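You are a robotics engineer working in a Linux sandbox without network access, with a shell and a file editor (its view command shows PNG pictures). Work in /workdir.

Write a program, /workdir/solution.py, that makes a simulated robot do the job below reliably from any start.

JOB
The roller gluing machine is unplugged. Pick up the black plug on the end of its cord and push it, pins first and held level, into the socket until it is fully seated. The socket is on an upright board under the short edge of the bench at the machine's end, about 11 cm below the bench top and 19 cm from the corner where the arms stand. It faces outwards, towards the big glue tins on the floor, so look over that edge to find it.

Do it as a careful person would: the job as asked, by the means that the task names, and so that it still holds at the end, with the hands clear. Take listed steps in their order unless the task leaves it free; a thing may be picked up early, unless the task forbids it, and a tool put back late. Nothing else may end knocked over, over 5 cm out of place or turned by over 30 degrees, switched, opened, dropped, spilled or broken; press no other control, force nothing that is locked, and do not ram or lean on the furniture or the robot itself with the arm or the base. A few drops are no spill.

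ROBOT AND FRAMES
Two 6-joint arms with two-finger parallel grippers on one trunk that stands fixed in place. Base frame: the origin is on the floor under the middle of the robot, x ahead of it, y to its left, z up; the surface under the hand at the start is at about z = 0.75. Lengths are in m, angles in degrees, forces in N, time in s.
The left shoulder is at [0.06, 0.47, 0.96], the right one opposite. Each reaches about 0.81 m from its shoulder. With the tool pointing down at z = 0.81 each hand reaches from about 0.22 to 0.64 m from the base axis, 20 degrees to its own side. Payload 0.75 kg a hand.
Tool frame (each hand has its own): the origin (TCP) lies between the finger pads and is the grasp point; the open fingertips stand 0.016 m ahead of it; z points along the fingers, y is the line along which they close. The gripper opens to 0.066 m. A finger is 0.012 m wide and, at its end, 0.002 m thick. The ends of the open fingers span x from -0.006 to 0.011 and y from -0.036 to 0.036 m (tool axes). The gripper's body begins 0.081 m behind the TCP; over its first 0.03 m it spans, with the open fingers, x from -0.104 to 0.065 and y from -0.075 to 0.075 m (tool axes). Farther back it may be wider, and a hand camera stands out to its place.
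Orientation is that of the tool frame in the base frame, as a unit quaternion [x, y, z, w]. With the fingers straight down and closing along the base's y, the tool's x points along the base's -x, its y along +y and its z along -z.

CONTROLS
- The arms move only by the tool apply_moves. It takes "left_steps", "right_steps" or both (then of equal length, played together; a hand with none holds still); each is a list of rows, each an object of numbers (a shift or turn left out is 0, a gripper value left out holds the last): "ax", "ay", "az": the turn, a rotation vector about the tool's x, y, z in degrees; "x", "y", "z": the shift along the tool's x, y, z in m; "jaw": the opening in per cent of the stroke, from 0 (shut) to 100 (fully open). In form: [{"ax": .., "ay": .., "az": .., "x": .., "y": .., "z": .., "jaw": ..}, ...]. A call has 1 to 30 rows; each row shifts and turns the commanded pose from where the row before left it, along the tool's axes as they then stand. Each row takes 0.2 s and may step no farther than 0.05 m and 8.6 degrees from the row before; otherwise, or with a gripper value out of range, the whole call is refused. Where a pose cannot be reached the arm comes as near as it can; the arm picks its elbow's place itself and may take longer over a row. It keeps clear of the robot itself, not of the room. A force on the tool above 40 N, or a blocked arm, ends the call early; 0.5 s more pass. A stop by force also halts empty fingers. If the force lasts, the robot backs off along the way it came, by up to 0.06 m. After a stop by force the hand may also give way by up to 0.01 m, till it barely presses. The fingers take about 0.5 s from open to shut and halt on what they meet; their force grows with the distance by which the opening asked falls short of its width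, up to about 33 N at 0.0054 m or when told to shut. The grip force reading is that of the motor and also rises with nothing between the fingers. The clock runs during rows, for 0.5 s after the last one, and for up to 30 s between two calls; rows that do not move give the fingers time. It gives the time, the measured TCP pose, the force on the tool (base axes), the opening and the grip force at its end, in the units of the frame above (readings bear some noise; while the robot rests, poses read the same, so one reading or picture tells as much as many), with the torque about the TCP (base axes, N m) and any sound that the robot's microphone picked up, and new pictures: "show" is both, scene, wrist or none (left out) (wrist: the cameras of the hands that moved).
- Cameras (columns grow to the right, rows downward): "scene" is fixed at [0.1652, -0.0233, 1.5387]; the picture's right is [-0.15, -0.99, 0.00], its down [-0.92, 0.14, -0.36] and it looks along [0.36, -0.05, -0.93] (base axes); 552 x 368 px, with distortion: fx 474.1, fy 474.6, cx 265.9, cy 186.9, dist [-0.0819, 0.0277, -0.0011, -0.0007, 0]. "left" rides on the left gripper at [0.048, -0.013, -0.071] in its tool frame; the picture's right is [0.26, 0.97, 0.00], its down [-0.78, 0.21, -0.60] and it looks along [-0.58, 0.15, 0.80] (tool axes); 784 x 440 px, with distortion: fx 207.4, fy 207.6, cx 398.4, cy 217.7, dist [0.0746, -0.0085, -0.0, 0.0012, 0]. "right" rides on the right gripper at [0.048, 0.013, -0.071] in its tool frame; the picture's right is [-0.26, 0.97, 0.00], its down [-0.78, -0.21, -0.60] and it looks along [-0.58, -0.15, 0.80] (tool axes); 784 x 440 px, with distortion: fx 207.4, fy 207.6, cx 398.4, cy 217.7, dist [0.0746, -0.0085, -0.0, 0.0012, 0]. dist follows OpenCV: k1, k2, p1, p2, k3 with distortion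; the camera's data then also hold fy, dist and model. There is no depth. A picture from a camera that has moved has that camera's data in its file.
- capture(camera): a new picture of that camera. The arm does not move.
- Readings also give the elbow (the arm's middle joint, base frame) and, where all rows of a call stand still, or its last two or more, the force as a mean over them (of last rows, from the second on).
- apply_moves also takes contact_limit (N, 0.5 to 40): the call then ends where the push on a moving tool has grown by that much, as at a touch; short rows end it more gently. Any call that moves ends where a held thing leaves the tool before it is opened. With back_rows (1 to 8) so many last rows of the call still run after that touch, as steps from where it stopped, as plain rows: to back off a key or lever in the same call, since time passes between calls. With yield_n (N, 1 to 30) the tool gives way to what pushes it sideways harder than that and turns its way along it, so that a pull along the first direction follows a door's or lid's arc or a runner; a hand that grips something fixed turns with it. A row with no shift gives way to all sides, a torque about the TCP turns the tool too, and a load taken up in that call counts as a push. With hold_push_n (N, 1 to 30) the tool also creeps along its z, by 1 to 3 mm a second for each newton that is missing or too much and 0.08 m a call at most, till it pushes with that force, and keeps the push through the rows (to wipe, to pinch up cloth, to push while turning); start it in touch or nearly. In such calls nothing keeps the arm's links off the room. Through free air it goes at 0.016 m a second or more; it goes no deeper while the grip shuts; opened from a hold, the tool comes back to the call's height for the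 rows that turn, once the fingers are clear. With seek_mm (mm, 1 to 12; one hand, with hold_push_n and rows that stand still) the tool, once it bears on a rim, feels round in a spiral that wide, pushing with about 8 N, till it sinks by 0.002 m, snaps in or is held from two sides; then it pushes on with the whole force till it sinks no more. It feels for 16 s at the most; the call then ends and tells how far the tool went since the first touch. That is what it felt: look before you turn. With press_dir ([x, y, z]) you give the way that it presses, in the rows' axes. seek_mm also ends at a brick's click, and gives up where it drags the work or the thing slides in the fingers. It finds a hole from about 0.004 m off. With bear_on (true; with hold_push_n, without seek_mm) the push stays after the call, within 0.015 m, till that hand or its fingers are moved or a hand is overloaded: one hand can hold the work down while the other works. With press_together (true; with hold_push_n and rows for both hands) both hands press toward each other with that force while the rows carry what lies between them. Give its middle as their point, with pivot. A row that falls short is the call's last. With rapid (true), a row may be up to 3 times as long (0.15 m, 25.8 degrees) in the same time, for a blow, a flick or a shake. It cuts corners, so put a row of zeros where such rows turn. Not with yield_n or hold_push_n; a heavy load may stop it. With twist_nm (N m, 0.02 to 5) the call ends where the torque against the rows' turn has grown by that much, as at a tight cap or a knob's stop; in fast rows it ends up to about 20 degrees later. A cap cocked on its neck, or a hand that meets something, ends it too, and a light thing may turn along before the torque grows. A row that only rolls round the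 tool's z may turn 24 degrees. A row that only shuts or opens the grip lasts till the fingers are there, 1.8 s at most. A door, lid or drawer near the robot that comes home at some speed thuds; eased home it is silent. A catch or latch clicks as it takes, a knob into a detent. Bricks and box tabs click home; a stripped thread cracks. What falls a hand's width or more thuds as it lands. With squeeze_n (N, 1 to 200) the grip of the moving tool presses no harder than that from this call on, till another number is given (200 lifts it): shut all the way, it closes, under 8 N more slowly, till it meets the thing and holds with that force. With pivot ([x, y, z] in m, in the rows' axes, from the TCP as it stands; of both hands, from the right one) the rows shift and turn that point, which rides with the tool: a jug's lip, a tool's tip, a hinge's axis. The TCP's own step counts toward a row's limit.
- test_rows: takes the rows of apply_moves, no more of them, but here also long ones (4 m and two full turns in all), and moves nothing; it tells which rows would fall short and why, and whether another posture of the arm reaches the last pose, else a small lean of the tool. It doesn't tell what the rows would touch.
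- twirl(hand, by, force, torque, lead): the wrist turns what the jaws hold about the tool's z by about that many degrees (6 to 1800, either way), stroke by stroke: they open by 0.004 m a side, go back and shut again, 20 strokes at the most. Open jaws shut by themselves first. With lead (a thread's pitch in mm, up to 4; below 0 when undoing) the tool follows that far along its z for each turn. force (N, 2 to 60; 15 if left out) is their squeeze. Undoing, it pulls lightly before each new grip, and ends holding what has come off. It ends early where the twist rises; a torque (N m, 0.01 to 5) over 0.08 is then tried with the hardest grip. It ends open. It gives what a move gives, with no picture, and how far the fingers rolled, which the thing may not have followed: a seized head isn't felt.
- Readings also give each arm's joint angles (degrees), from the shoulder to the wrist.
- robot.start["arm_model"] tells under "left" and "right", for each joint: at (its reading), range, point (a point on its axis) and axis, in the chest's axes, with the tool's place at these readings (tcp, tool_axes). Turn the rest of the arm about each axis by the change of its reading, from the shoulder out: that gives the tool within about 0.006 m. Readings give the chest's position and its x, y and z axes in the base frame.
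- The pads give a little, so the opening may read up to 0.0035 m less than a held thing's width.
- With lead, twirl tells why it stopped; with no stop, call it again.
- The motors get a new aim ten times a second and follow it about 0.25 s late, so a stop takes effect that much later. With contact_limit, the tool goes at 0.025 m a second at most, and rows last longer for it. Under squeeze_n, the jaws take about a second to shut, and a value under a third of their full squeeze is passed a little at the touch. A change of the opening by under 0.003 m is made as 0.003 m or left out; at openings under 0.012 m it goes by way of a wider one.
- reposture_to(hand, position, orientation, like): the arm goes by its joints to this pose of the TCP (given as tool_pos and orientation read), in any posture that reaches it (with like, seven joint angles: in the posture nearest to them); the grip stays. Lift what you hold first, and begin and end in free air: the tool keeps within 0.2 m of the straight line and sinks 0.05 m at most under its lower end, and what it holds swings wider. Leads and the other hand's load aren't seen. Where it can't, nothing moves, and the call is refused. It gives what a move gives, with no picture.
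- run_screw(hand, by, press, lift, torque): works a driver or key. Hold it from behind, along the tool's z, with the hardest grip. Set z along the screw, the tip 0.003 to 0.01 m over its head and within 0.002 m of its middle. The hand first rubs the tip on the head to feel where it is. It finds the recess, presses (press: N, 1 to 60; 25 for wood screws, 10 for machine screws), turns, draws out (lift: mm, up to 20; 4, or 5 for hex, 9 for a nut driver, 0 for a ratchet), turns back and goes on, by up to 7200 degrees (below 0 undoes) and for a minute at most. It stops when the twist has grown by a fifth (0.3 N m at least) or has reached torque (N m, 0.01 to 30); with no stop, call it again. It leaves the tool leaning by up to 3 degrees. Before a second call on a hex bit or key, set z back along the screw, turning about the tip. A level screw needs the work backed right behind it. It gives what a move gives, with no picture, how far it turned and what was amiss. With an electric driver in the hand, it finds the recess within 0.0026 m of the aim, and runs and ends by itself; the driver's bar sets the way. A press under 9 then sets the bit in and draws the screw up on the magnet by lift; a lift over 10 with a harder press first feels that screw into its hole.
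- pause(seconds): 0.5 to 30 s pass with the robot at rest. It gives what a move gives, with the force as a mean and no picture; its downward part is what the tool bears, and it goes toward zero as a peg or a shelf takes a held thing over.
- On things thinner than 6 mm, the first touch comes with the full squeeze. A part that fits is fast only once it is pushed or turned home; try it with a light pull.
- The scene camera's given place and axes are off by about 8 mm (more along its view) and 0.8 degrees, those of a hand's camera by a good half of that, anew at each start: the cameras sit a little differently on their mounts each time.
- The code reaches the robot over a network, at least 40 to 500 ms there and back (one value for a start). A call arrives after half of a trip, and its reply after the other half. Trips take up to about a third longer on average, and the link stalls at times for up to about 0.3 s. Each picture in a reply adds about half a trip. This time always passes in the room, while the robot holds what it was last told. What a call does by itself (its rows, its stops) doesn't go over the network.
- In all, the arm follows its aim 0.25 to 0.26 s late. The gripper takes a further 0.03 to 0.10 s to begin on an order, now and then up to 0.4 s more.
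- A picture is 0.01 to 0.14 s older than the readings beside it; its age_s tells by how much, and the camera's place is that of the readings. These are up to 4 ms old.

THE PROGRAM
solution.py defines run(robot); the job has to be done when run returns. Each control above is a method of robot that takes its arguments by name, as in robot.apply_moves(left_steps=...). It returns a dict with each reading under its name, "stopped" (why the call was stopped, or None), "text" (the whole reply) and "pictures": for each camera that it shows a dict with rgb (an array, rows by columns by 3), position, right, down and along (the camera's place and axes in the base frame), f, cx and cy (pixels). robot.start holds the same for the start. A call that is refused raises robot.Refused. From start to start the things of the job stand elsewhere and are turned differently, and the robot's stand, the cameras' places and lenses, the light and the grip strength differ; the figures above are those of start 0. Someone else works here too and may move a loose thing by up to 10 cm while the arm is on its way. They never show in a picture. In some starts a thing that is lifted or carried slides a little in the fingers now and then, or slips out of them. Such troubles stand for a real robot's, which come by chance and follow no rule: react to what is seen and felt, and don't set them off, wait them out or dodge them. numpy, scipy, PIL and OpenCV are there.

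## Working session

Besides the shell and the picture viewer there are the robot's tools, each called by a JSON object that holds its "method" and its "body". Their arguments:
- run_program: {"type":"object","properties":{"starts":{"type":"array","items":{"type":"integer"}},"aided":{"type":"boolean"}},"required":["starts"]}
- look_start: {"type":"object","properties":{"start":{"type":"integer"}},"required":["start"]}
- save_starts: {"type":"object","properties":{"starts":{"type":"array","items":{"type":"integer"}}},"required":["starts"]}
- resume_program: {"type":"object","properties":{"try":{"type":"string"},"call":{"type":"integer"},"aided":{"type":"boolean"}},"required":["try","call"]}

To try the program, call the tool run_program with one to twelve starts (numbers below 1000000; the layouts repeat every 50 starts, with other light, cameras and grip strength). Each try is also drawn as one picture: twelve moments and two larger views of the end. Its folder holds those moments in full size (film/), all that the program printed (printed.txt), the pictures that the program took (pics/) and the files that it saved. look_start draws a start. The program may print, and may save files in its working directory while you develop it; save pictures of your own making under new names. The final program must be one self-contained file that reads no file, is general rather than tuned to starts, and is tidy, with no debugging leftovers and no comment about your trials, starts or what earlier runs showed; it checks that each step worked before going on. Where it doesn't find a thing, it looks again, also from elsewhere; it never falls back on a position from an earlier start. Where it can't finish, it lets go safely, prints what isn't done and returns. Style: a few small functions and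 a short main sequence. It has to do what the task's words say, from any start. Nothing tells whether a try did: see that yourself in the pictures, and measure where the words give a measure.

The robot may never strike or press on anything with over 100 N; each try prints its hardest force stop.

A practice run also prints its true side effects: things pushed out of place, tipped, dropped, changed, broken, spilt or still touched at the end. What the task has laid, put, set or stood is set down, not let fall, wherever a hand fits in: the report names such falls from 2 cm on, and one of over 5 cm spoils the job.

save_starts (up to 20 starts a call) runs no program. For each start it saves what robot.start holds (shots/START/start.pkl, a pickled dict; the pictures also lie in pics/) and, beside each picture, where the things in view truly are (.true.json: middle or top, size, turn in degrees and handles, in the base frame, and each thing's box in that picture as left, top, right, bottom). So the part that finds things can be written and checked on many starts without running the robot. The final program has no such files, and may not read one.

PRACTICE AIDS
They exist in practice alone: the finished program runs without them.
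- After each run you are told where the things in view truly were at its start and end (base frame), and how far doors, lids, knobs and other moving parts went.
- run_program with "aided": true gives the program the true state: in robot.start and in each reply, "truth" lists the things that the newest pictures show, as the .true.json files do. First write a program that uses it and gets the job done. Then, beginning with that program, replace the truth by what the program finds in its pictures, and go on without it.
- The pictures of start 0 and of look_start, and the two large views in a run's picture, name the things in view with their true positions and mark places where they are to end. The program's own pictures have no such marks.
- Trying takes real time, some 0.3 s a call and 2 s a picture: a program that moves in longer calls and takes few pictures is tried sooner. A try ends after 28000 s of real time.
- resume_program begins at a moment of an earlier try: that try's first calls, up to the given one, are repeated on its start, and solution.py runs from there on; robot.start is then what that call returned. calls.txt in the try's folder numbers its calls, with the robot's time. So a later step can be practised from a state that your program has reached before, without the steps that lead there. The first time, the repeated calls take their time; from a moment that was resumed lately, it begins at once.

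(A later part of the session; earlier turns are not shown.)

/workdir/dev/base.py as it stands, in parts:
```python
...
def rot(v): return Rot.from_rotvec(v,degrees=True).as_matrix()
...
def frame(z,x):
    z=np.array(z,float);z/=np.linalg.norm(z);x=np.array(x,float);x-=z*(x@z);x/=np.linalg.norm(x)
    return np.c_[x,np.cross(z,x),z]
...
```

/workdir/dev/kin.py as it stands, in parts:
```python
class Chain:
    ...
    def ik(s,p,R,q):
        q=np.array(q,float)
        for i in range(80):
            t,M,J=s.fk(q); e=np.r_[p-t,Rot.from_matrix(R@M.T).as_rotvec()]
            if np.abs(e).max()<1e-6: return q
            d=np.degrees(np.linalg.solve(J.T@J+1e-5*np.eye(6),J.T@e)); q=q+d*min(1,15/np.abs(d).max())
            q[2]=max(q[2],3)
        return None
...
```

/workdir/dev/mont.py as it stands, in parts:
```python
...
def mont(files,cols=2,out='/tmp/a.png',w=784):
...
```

View /tmp/a.png

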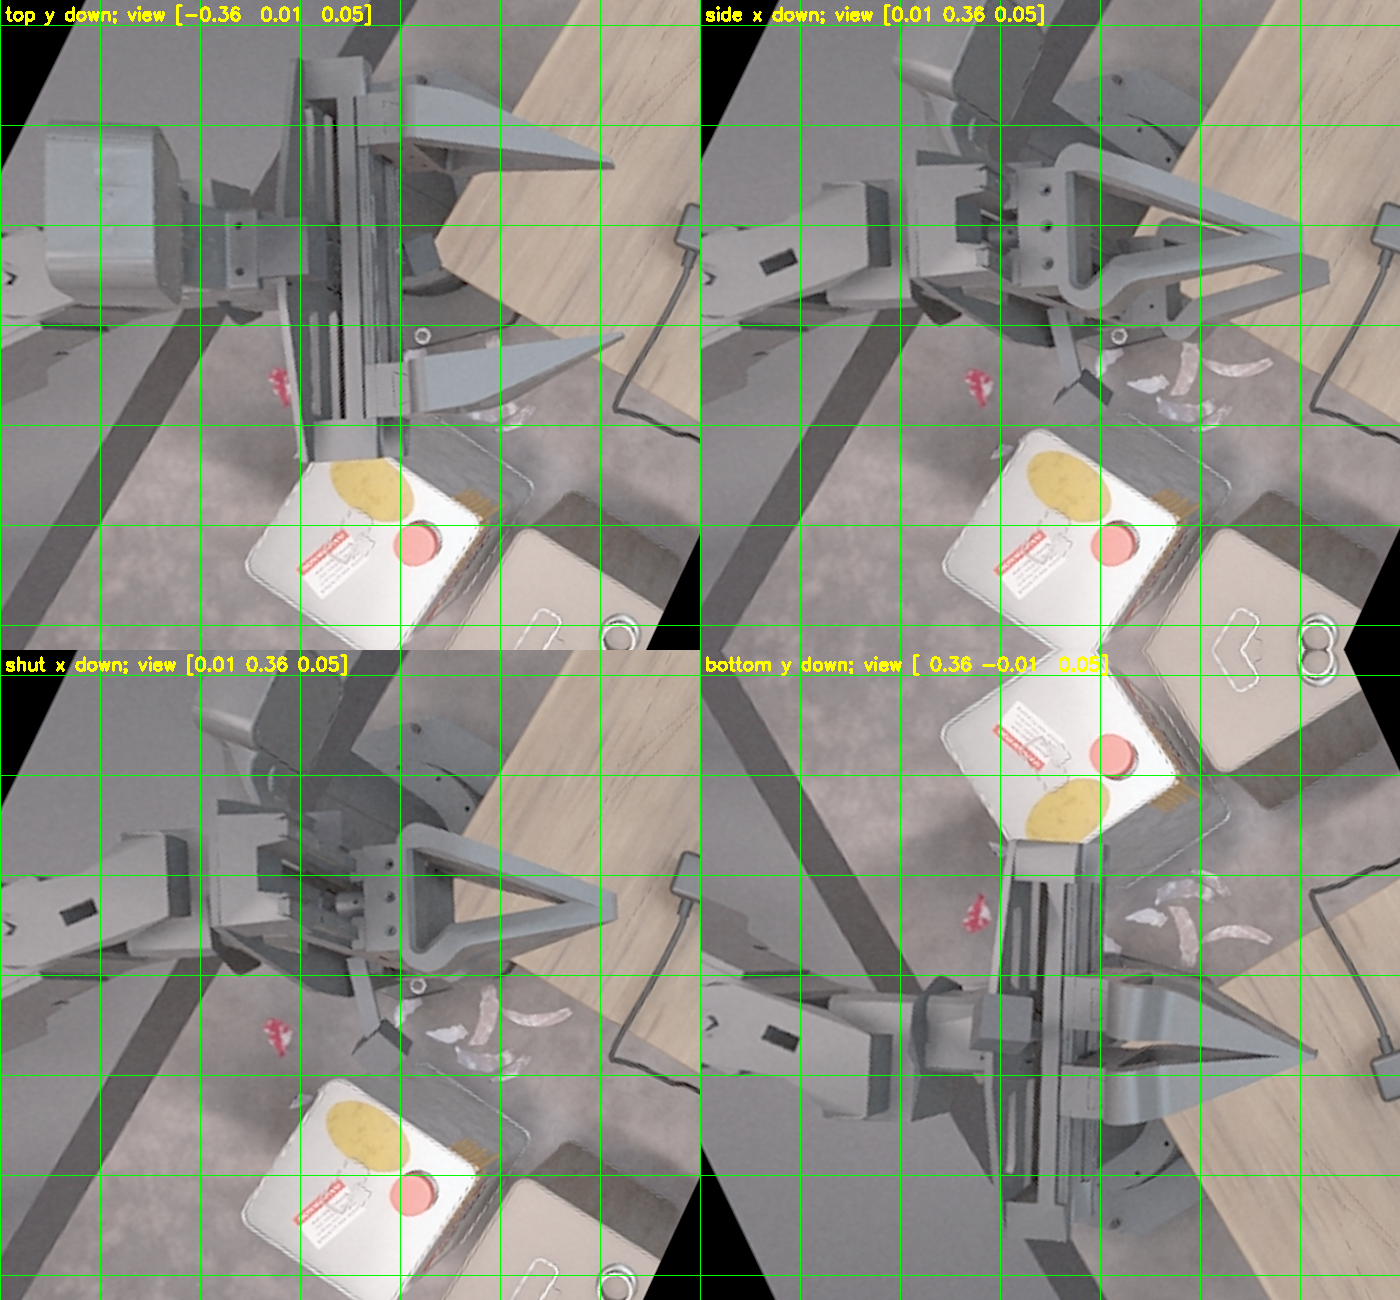

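```bash
cd /workdir; cat > dev/geom.py <<'EOF'
exec(open('dev/base.py').read()); exec(open('dev/kin.py').read())
from scipy.spatial import cKDTree
import itertools
def frustum(a,b,n=None):
    # a,b: (x0,x1,y0,y1,z)
    a=np.array(a);b=np.array(b);P=[]
    for t in np.linspace(0,1,int(abs(a[4]-b[4])/0.004)+2):
        x0,x1,y0,y1,z=a+(b-a)*t
        X,Y=np.meshgrid(np.linspace(x0,x1,int(abs(x1-x0)/0.004)+2),np.linspace(y0,y1,int(abs(y1-y0)/0.004)+2))
        P.append(np.c_[X.ravel(),Y.ravel(),np.full(X.size,z)])
    return np.vstack(P)
def box(x0,x1,y0,y1,z0,z1): return frustum((x0,x1,y0,y1,z0),(x0,x1,y0,y1,z1))
def hand(h,w):
    parts={}
    for s in (1,-1):
        parts[f'f{s}']=np.vstack([frustum((-0.004,0.009,s*w,s*(w+0.002),0.016),(-0.027,0.031,s*(w+0.005),s*(w+0.028),-0.07)),box(-0.018,0.018,s*(w+0.005),s*(w+0.028),-0.07,-0.095)])
    parts['rail']=box(-0.022,0.022,-0.075,0.075,-0.081,-0.12)
    parts['motor']=box(-0.025,0.025,-0.025,0.025,-0.12,-0.22)
    c=-0.013 if h=='left' else 0.013
    parts['cube']=np.vstack([box(0.04,0.065,c-0.012,c+0.012,-0.067,-0.092),box(0.02,0.05,c-0.004,c+0.004,-0.085,-0.10)])
    parts['housing']=np.vstack([box(-0.104,-0.05,-0.025,0.025,-0.095,-0.15),box(-0.06,-0.02,-0.018,0.018,-0.11,-0.15)])
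    return np.vstack(list(parts.values())),np.concatenate([[k]*len(v) for k,v in parts.items()])
def clear(L,pl,Rl,R,pr,Rr,skip=0.0):
    a=L[0]@Rl.T+pl; b=R[0]@Rr.T+pr
    ka=L[0][:,2]<-skip; kb=R[0][:,2]<-skip
    d,i=cKDTree(b[kb]).query(a[ka]); j=d.argmin()
    return round(d[j]*1000),L[1][ka][j],R[1][kb][i[j]]
if __name__=='__main__':
    R=hand('right',0.018)
    for e,az in ((30,43),(40,43),(47,43),(30,20),(45,20),(55,20)):
      for cam in (1,-1):
        E,A=np.radians([e,az]); d=np.array([np.cos(E)*np.sin(A),np.sin(E),-np.cos(E)*np.cos(A)])
        Rl=frame(d,[0,cam,0]); corner=np.array([0.009 if cam>0 else -0.004,0,0.016])
        h=np.array([np.sin(A),0,-np.cos(A)])
        pl=np.array([0,-0.022,0])+0.004*h-Rl@corner
        L=hand('left',0.012); out=[]
        for lam in (0,20,40):
          for side in (1,-1):
            l=np.radians(lam); Rr=frame([0,-np.sin(l),-np.cos(l)],[0,side,0]); pr=np.array([0,0.004,-0.004])-Rr@[0.0025,0,0.016]
            out.append('%2d %s/%s'%clear(L,pl,Rl,R,pr,Rr,0.02))
        print('B',e,az,'cam below' if cam>0 else 'cam up   ',' | '.join(f'{o:18s}' for o in out))
    for grip,yy,w in (('boot',-0.029,0.004),('body',-0.009,0.018)):
     R=hand('right',w)
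     for b in (45,55,70):
      for cam in (1,-1):
        B=np.radians(b); d=np.array([0,-np.sin(B),-np.cos(B)]); Rl=frame(d,[0,0,cam]); pl=np.array([0,0.006,-0.001])-Rl@[0.0025,0,0.016]
        L=hand('left',0.028); out=[]
        for lam in (-30,-15,0):
          for side in (1,-1):
            l=np.radians(lam); Rr=frame([0,-np.sin(l),-np.cos(l)],[0,side,0]); pr=np.array([0,yy,-0.006])-Rr@[0.0025,0,0.016]
            out.append('%2d %s/%s'%clear(L,pl,Rl,R,pr,Rr,0.02))
        print('A',grip,b,'cam below' if cam>0 else 'cam up   ',' | '.join(f'{o:18s}' for o in out))
EOF
python3 dev/geom.py
```

```text
B 30 43 cam below  0 rail/housing    |  1 rail/cube       | 15 rail/housing    | 21 f1/cube         | 50 f1/f-1          | 50 f1/f1          
B 30 43 cam up     0 rail/housing    |  0 housing/rail    | 10 rail/housing    | 19 housing/rail    | 48 housing/rail    | 49 f-1/f1         
B 40 43 cam below  1 rail/housing    |  1 f1/cube         | 32 rail/housing    | 36 f1/cube         | 56 f1/f-1          | 57 f1/f1          
B 40 43 cam up     0 rail/housing    |  1 f-1/cube        | 28 rail/housing    | 35 f-1/cube        | 56 f-1/f-1         | 56 f-1/f1         
B 47 43 cam below  0 rail/housing    | 10 f1/cube         | 42 rail/housing    | 45 f1/cube         | 61 f1/f-1          | 61 f1/f1          
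B 47 43 cam up     1 rail/housing    |  9 f-1/cube        | 38 rail/housing    | 45 f-1/cube        | 61 f-1/f-1         | 61 f-1/f1         
B 30 20 cam below  0 rail/housing    |  0 cube/f1         | 18 rail/housing    |  9 cube/cube       | 47 cube/housing    | 28 cube/cube      
B 30 20 cam up     0 rail/housing    |  0 rail/cube       |  0 housing/housing |  6 housing/cube    |  1 housing/housing | 27 housing/cube   
B 45 20 cam below  2 rail/housing    |  5 cube/cube       | 33 cube/housing    | 18 cube/cube       | 59 f1/f1           | 52 cube/cube      
B 45 20 cam up     0 rail/housing    |  8 housing/cube    |  1 housing/housing | 26 housing/cube    | 24 housing/housing | 58 housing/cube   
B 55 20 cam below 15 cube/housing    |  6 cube/cube       | 46 cube/housing    | 34 cube/cube       | 65 f1/f1           | 65 f1/f-1         
B 55 20 cam up     0 housing/housing | 18 housing/cube    |  2 housing/housing | 43 housing/cube    | 50 housing/housing | 65 f-1/f-1        
A boot 45 cam below 37 cube/cube       | 38 cube/housing    | 13 cube/cube       |  7 cube/housing    |  1 cube/cube       |  0 cube/housing   
A boot 45 cam up    51 housing/cube    |  6 housing/housing | 31 housing/cube    |  0 housing/housing | 12 f1/cube         |  0 housing/housing
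A boot 55 cam below 55 cube/cube       | 55 cube/housing    | 29 cube/cube       | 21 cube/housing    |  5 cube/cube       |  0 cube/housing   
A boot 55 cam up    64 f1/f1           | 29 housing/housing | 47 housing/cube    |  0 housing/housing | 24 f1/cube         |  0 housing/housing
A boot 70 cam below 73 f1/f-1          | 73 f1/f1           | 53 cube/cube       | 46 cube/housing    | 29 cube/cube       | 13 cube/housing   
A boot 70 cam up    73 f1/f1           | 66 housing/housing | 62 f1/f1           | 30 housing/housing | 42 f1/cube         |  1 housing/housing
A body 45 cam below 18 cube/cube       | 26 cube/housing    |  1 cube/cube       |  2 cube/housing    |  0 cube/cube       |  0 motor/housing  
A body 45 cam up    36 f1/f1           |  0 housing/housing | 17 housing/cube    |  0 housing/housing |  1 housing/motor   |  0 housing/housing
A body 55 cam below 35 cube/cube       | 42 f1/f1           | 10 cube/cube       | 14 cube/housing    |  1 cube/cube       |  0 cube/housing   
A body 55 cam up    43 f1/f1           | 10 housing/housing | 31 housing/cube    |  0 housing/housing | 11 f1/cube         |  0 housing/housing
A body 70 cam below 52 f1/f-1          | 52 f1/f1           | 33 cube/cube       | 39 cube/housing    |  9 cube/cube       | 10 cube/housing   
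A body 70 cam up    52 f1/f1           | 47 housing/housing | 41 f1/f1           | 11 housing/housing | 30 f1/f1           |  0 housing/housing
```

```bash
cd /workdir; cat > dev/reach2.py <<'EOF'
exec(open('dev/base.py').read()); exec(open('dev/kin.py').read())
import json
d=pickle.load(open('shots/0/start.pkl','rb')); ch=Chain(d,'left')
for x,y in ((0.48,-0.002),(0.43,-0.052),(0.53,0.048),(0.48,-0.052),(0.53,-0.002),(0.53,-0.052)):
  for name,dy,dz in (('deep',0.024,0.003),('shallow',0.028,0.009)):
    out=[]
    for yaw in (0,5,10,15,20,30):
        best=(99,0)
        for b in (40,45,50,55,60):
            R=rot([0,0,yaw])@frame([0,-np.cos(np.radians(b)),-np.sin(np.radians(b))],[0,0,1])
            tip=np.array([x,y+0.011+dy,0.64+dz])
            q=ch.ik(tip-R@[0.0025,0,0.016],R,[30,60,70,90,30,40])
            if q is not None: best=min(best,(q[1],b))
        out.append('%5.1f@%d'%best)
    print(x,y,name,*out)
print('right lean range on the table (flush)')
rc=Chain(d,'right')
for s in range(30):
    th={}
    for c in ['scene','left','right']:
        for t in json.load(open(f'shots/{s}/pics/000_{c}.true.json'))['things']: th[t['name']]=t
    p=th['roller gluing machine plug']; P=rot([0,0,p['yaw']])@rot([p['tilt'],0,0]); body=p['centre']+P@[0,0,0.0095]
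    o=''
    for lam in range(-45,60,15):
        l=np.radians(lam); R=P@frame([0,-np.sin(l),-np.cos(l)],[0,1,0]); w=body-0.21*R[:,2]
        D=np.linalg.norm(w-[0.06,-0.47,0.96]); r=np.hypot(w[0]-0.06,w[1]+0.47)
        j2=90-11.3-np.degrees(np.arccos(min(1,D/0.606))-np.arctan2(0.96-w[2],r))
        o+=' %3d%s'%(D*1000,'*' if D>0.595 or j2>69 else ('v' if abs(lam-p['tilt'])>60 else ' '))
    print('%2d yaw %4d tilt %2d'%(s,p['yaw']%360,p['tilt']),th['socket']['centre'][:2] if 'socket' in th else '',o)
EOF
python3 dev/reach2.py
```

```text
0.48 -0.002 deep  67.6@55  66.2@55  64.9@55  63.9@55  63.1@55  61.9@55
0.48 -0.002 shallow  66.2@55  64.8@55  63.7@55  62.6@55  61.8@55  60.6@55
0.43 -0.052 deep  66.6@55  65.4@55  64.4@55  63.6@55  63.0@55  62.2@55
0.43 -0.052 shallow  65.2@55  64.1@55  63.1@55  62.3@55  61.6@55  60.8@55
0.53 0.048 deep  70.4@55  68.6@55  67.1@55  65.8@55  64.6@55  63.0@55
0.53 0.048 shallow  69.0@60  67.3@55  65.8@55  64.5@55  63.4@55  61.8@55
0.48 -0.052 deep  73.7@50  71.8@50  70.2@50  69.0@50  68.0@50  66.6@50
0.48 -0.052 shallow  72.1@50  70.3@50  68.8@50  67.6@50  66.6@50  65.3@50
0.53 -0.002 deep  76.4@50  74.0@50  72.0@50  70.4@50  69.0@50  67.2@50
0.53 -0.002 shallow  74.8@50  72.5@50  70.6@50  69.0@50  67.7@50  65.8@50
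0.53 -0.052 deep  86.4@40  81.8@45  78.7@45  76.5@45  74.8@45  72.6@45
0.53 -0.052 shallow  83.8@45  79.8@45  77.0@45  74.9@45  73.2@45  71.1@45
right lean range on the table (flush)
 0 yaw  356 tilt 21 [0.53, -0.002]  447v 454  474  505  542  582  623*
 1 yaw  237 tilt  4 [0.48, -0.002]  560  559  565  576  591  610* 630*
 2 yaw   89 tilt  0 [0.43, 0.048]  709* 675* 638* 600* 564  534  511 
 3 yaw  305 tilt 45 [0.48, -0.002]  398v 382v 387  412  452  501  554 
 4 yaw  235 tilt  1 [0.48, 0.048]  599* 598* 602* 612* 625* 641* 659*
 5 yaw  168 tilt  0 [0.48, -0.002]  669* 632* 591  549  508  472  446 
 6 yaw  101 tilt  0 [0.48, -0.002]  700* 660* 616* 569  523  481  449 
 7 yaw  151 tilt  5 [0.43, -0.002]  642* 603* 557  508  457  410  370 
 8 yaw  306 tilt 45 [0.48, -0.002]  389v 372v 376  399  438  486  538 
 9 yaw  275 tilt  6 [0.53, -0.052]  441  469  507  552  599* 645* 687*
10 yaw   14 tilt 27 [0.43, -0.052]  349v 337  338  349  371  399  431 
11 yaw   68 tilt 25 [0.43, -0.052]  627* 602* 572  540  508  477  451 
12 yaw  116 tilt 14 [0.43, -0.002]  678* 641* 597* 548  495  441  392 
13 yaw  197 tilt  1 [0.48, 0.048]  608* 578  546  516  488  467  453 
14 yaw   91 tilt  0 [0.48, -0.002]  713* 677* 638* 598* 560  527  503 
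15 yaw    8 tilt 27 [0.48, -0.002]  434v 434  448  473  507  546  586 
16 yaw  170 tilt  3 [0.53, -0.002]  663* 629* 592  554  518  486  463 
17 yaw  193 tilt  5 [0.43, -0.002]  627* 596* 562  528  496  468  448 
18 yaw   49 tilt  1 [0.48, 0.048]  634* 627* 623* 623* 628* 636* 647*
19 yaw  261 tilt  4 [0.48, -0.002]  437  450  473  501  534  568  600*
20 yaw  276 tilt 30 [0.43, -0.002]  395v 386  390  406  431  463  498 
21 yaw   87 tilt  4 [0.48, -0.052]  649* 613* 574  532  491  455  426 
22 yaw   57 tilt 27 [0.48, -0.002]  599* 579  558  538  520  505  496 
23 yaw   46 tilt 28 [0.48, -0.002]  634* 616* 598* 581  567  556  550 
24 yaw   95 tilt  2 [0.48, -0.002]  619* 584  544  504  465  432  407 
25 yaw  102 tilt  0 [0.43, -0.002]  658* 619* 577  532  489  451  422 
26 yaw  203 tilt  7 [0.48, 0.048]  614* 593  573  556  542  533  530 
27 yaw   64 tilt 27 [0.48, -0.052]  558v 534  509  484  460  439  423 
28 yaw   26 tilt 29 [0.43, 0.048]  441v 432  434  446  466  492  522 
29 yaw  115 tilt  9 [0.53, -0.052]  719* 680* 633* 581  526  472  424 
```

```bash
cd /workdir; cat > dev/zoom.py <<'EOF'
import sys,cv2,numpy as np
sys.path.insert(0,'dev'); from mont import mont
def zoom(im,x0,y0,x1,y1,k,grid=20,gamma=0.7):
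    im=cv2.resize(im[y0:y1,x0:x1],None,fx=k,fy=k,interpolation=cv2.INTER_CUBIC); im=(255*(im/255)**gamma).astype('u1')
    if grid:
        for x in range(-(-x0//grid)*grid,x1,grid):
            X=int((x-x0+0.5)*k); cv2.line(im,(X,0),(X,8),(0,255,0),1); cv2.putText(im,str(x),(X-12,20),0,0.4,(0,255,0),1)
        for y in range(-(-y0//grid)*grid,y1,grid):
            Y=int((y-y0+0.5)*k); cv2.line(im,(0,Y),(8,Y),(0,255,0),1); cv2.putText(im,str(y),(10,Y+4),0,0.4,(0,255,0),1)
    return im
if __name__=='__main__':
    cols,x0,y0,x1,y1,k=map(int,sys.argv[1:7])
    mont([zoom(cv2.imread(f),x0,y0,x1,y1,k) for f in sys.argv[7:]],cols,w=(x1-x0)*k)
EOF
python3 dev/zoom.py 2 270 130 530 290 3 runs/014_start13/pics/008_left.png runs/014_start13/pics/012_left.png runs/016_start17/pics/039_left.png runs/015_start17/pics/014_left.png runs/007_start16/pics/003_right.png runs/007_start16/pics/021_left.png
```

```text
(no output)
```

View /tmp/a.png

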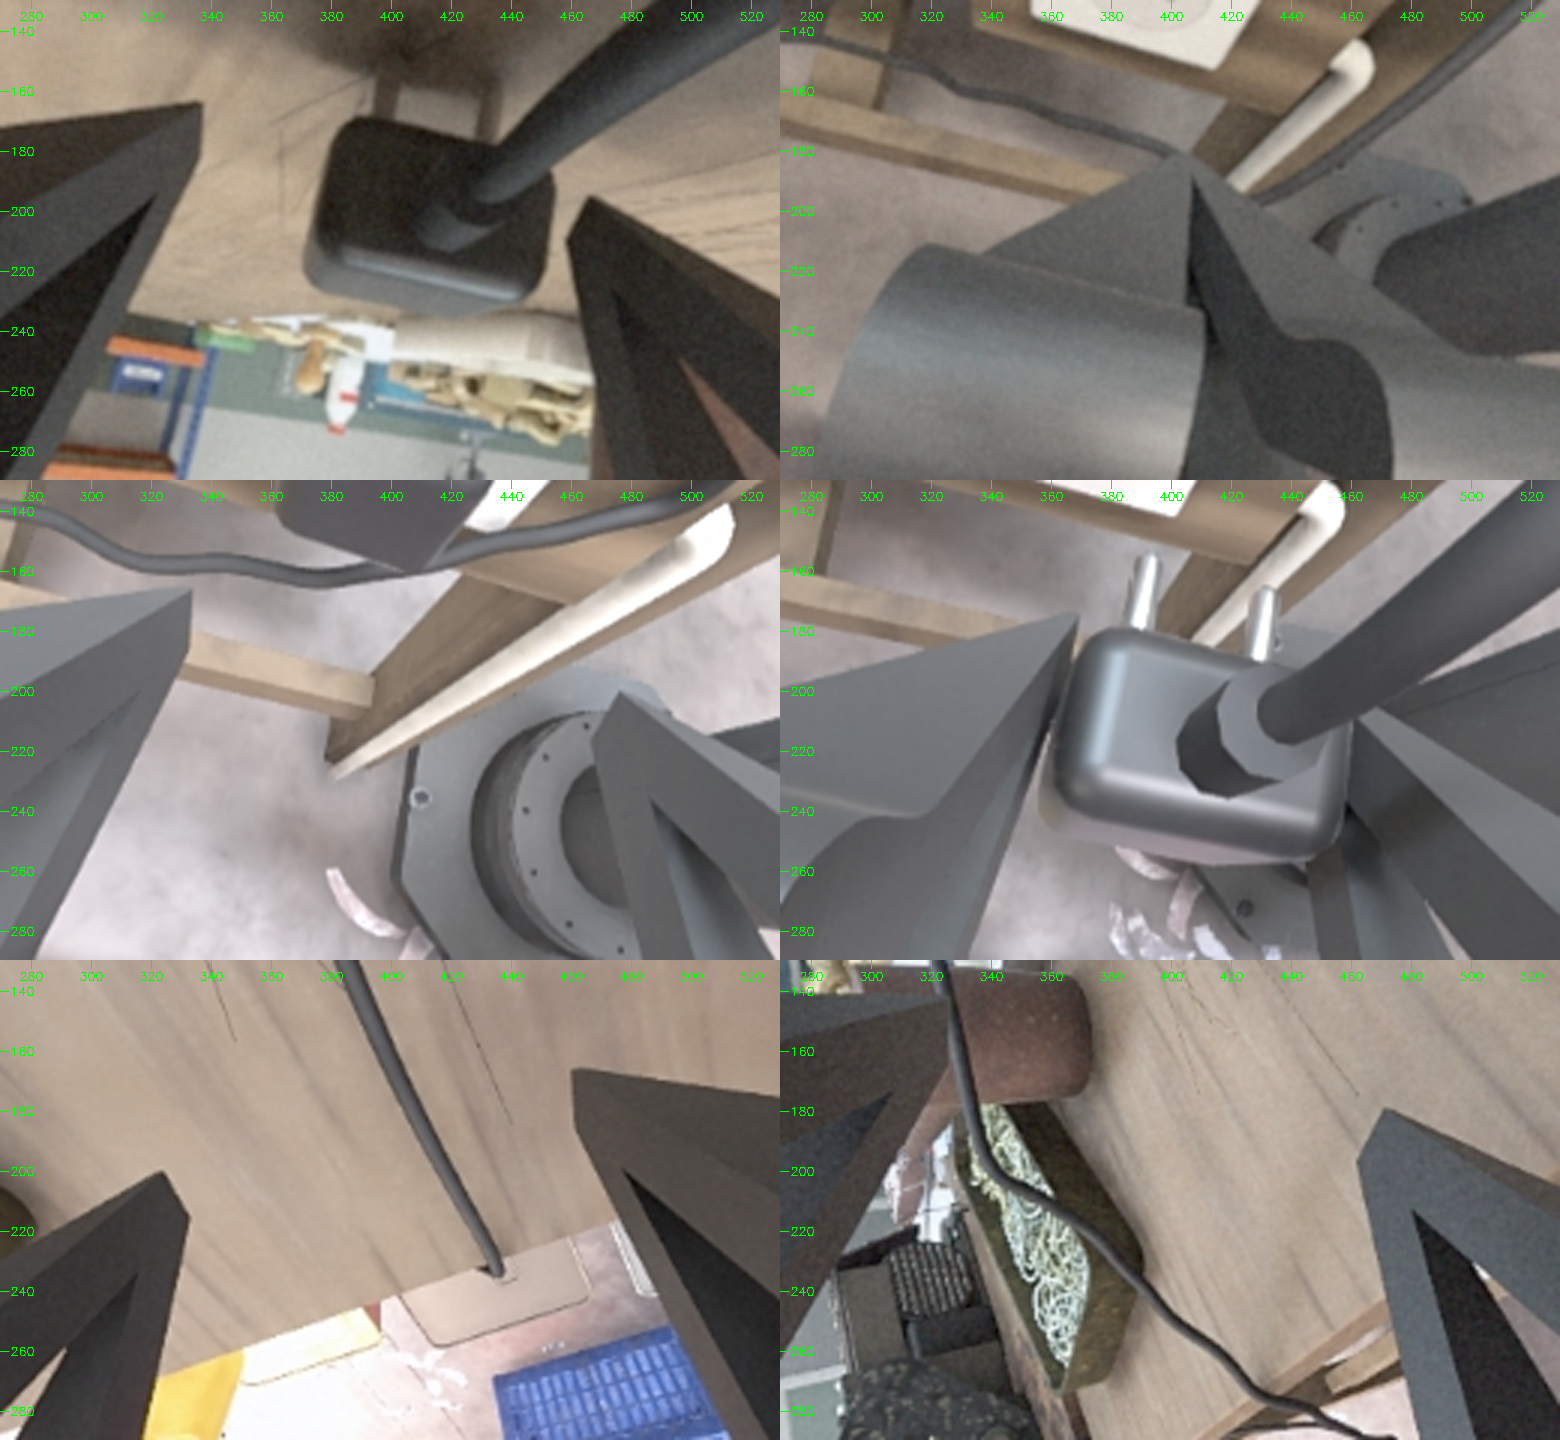

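```bash
cd /workdir; ls; ls dev runs; for f in base kin arm; do echo "#### $f"; cat dev/$f.py; done
```

```text
dev
pics
runs
shots
solution.py
start0
summ.py
dev:
arm.py
base.py
crop.py
e10.py
e11.py
e12.py
e13.py
e2.py
e3.py
e4.py
e5.py
e6.py
e7.py
e8.py
e9.py
geom.py
kin.py
mont.py
reach.py
reach2.py
stiff.py
zoom.py

runs:
003_start0
004_start0
004_start5
004_start9
005_start5
006_start0
006_start1
007_start13
007_start16
007_start17
007_start26
007_start5
007_start7
008_start18
009_start18
010_start18
011_start18
012_start18
013_start13
014_start13
015_start17
016_start17
017_start17
#### base
import numpy as np, pickle
from scipy.spatial.transform import Rotation as Rot
np.set_printoptions(precision=4,suppress=True,linewidth=200)
def pose(r,h):
    return np.array(r[h+'_tool_pos']), Rot.from_quat(r[h+'_orientation']).as_matrix()
def rot(v): return Rot.from_rotvec(v,degrees=True).as_matrix()
def rows_to(p0,R0,p1,R1,step=0.04,turn=7.5,jaw=None):
    rv=Rot.from_matrix(R0.T@R1).as_rotvec()
    n=int(max(1,np.ceil(np.linalg.norm(p1-p0)/step),np.ceil(np.degrees(np.linalg.norm(rv))/turn)))
    rows=[];R=R0
    for i in range(n):
        d=R.T@(p1-p0)/n; a=np.degrees(rv/n)
        row=dict(x=d[0],y=d[1],z=d[2],ax=a[0],ay=a[1],az=a[2])
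        if jaw is not None: row['jaw']=jaw
        rows.append({k:float(v) for k,v in row.items()}); R=R@Rot.from_rotvec(rv/n).as_matrix()
    return rows
def frame(z,x):
    z=np.array(z,float);z/=np.linalg.norm(z);x=np.array(x,float);x-=z*(x@z);x/=np.linalg.norm(x)
    return np.c_[x,np.cross(z,x),z]
class Rig:
    def __init__(s,robot):
        s.robot=robot; s.r=robot.start; s.log=[]; s.truth={}
        s.note(s.r,'start')
    def note(s,r,tag):
        s.r=r
        for t in r.get('truth',[]) or []: s.truth[t['name']]=t
        s.log.append((tag,r))
    def pose(s,h): return pose(s.r,h)
    def rows(s,h,rows,tag='',**k):
        r=s.robot.apply_moves(**{h+'_steps':rows},**k); s.note(r,tag); return r
    def go(s,h,p,R,tag='',fix=1,step=0.04,jaw=None,show='none',**k):
        p=np.array(p,float)
        for i in range(fix+1):
            rows=rows_to(*s.pose(h),p,R,step=step,jaw=jaw)
            while len(rows)>29:
                s.rows(h,rows[:29]); rows=rows[29:]
            r=s.rows(h,rows+[{}],tag,show=show if i==fix else 'none',**k)
            pm,Rm=s.pose(h)
            print(tag,h,i,'err',np.round((pm-p)*1000,1),np.round(Rot.from_matrix(Rm@R.T).as_rotvec(degrees=True),1),r['stopped'],r[h+'_joint angles'],r[h+'_force'])
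            if r['stopped']: break
        return r
    def plug(s):
        t=s.truth['roller gluing machine plug']; return np.array(t['centre']),t['yaw'],t['tilt']
    def save(s): pickle.dump(s.log,open('log.pkl','wb'))
#### kin
class Chain:
    def __init__(s,start,h):
        m=start['arm_model'][h]; keep=[0,1,3,4,5,6]; s.keep=keep
        C=np.array(start['chest axes']); c=np.array(start['chest position'])
        s.at=np.array(m['at'])[keep]; s.axis=np.array(m['axis'])[keep]@C; s.axis/=np.linalg.norm(s.axis,axis=1)[:,None]
        s.point=np.array(m['point'])[keep]@C+c; s.range=np.array(m['range'])[keep]
        s.tcp=np.array(m['tcp'])@C+c; s.axes=Rot.from_matrix((np.array(m['tool_axes'])@C).T).as_matrix()
    def fk(s,q):
        R=np.eye(3);p=np.zeros(3);A=[];P=[]
        for a,pt,Ri in zip(s.axis,s.point,rot(s.axis*(q-s.at)[:,None])):
            A.append(R@a);P.append(R@pt+p); p=p+R@(pt-Ri@pt); R=R@Ri
        t=R@s.tcp+p; A=np.array(A)
        return t,R@s.axes,np.vstack([np.cross(A,t-np.array(P)).T,A.T])
    def ik(s,p,R,q):
        q=np.array(q,float)
        for i in range(80):
            t,M,J=s.fk(q); e=np.r_[p-t,Rot.from_matrix(R@M.T).as_rotvec()]
            if np.abs(e).max()<1e-6: return q
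            d=np.degrees(np.linalg.solve(J.T@J+1e-5*np.eye(6),J.T@e)); q=q+d*min(1,15/np.abs(d).max())
            q[2]=max(q[2],3)
        return None
def rows_along(poses):
    rows=[]
    for (p0,R0),(p1,R1) in zip(poses,poses[1:]):
        d=R0.T@(p1-p0); a=Rot.from_matrix(R0.T@R1).as_rotvec(degrees=True)
        rows.append(dict(zip(('x','y','z','ax','ay','az'),map(float,[*d,*a]))))
    return rows
def joint_rows(ch,q0,q1,step=0.04,turn=7.5):
    n=1
    while True:
        rows=rows_along([ch.fk(q0+(q1-q0)*t)[:2] for t in np.linspace(0,1,n+1)])
        if all(np.linalg.norm([r['x'],r['y'],r['z']])<step and np.linalg.norm([r['ax'],r['ay'],r['az']])<turn for r in rows): return rows
        n+=1
#### arm
class Arm:
    def __init__(s,g,h):
        s.g=g; s.h=h; s.ch=Chain(g.robot.start,h); s.cmd=s.q.copy()
        s.hi=np.array([0.25,0.4,0.3,0.2,0.2,0.2]); s.lo=np.array([-0.25,-1.9,-0.6,-0.5,-0.3,-0.2])
    @property
    def q(s): return s.ch.ik(*s.g.pose(s.h),np.array(s.g.r[s.h+'_joint angles'])[s.ch.keep])
    def ik(s,p,R,seed=None): return s.ch.ik(np.array(p,float),R,s.cmd if seed is None else seed)
    def jgo(s,q,still=0,jaw=None,tag='',step=0.04,**k):
        q=np.clip(q,s.ch.range[:,0]+0.05,s.ch.range[:,1]-0.05)
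        rows=joint_rows(s.ch,s.cmd,q,step=step)+[{} for i in range(still)]
        if jaw is not None: rows[0]['jaw']=jaw
        while len(rows)>30: s.g.rows(s.h,rows[:25]); rows=rows[25:]
        r=s.g.rows(s.h,rows,tag,**k); s.cmd=q.copy()
        if r['stopped'] or 'out of reach' in r['text']:
            print('!!',r['stopped'],[l for l in r['text'].split('\n') if 'reach' in l]); s.cmd=s.q
        return r
    def settle(s,p,R,n=6,tol=0.001,tag='',verbose=True):
        goal=s.ik(p,R)
        for i in range(n):
            q=s.q; e=goal-q
            pm,Rm=s.g.pose(s.h)
            if np.linalg.norm(pm-p)<tol and np.abs(e).max()<0.7: break
            c=np.where(np.abs(e)<0.08,s.cmd,goal+np.where(e>0,s.hi,s.lo))
            s.jgo(c,tag=tag)
            q2=s.q; d=q2-q; off=s.cmd-q2
            s.hi=np.where(d>0.1,0.5*(s.hi+off),np.where(e>0.08,np.maximum(s.hi,off),s.hi))
            s.lo=np.where(d<-0.1,0.5*(s.lo+off),np.where(e<-0.08,np.minimum(s.lo,off),s.lo))
            if verbose: print(tag,i,'e',np.round(e,2),'moved',np.round(d,2),'off',np.round(off,2),'mm',np.round((s.g.pose(s.h)[0]-p)*1000,1))
def plugR(yaw,tilt): return rot([0,0,yaw])@rot([tilt,0,0])
```

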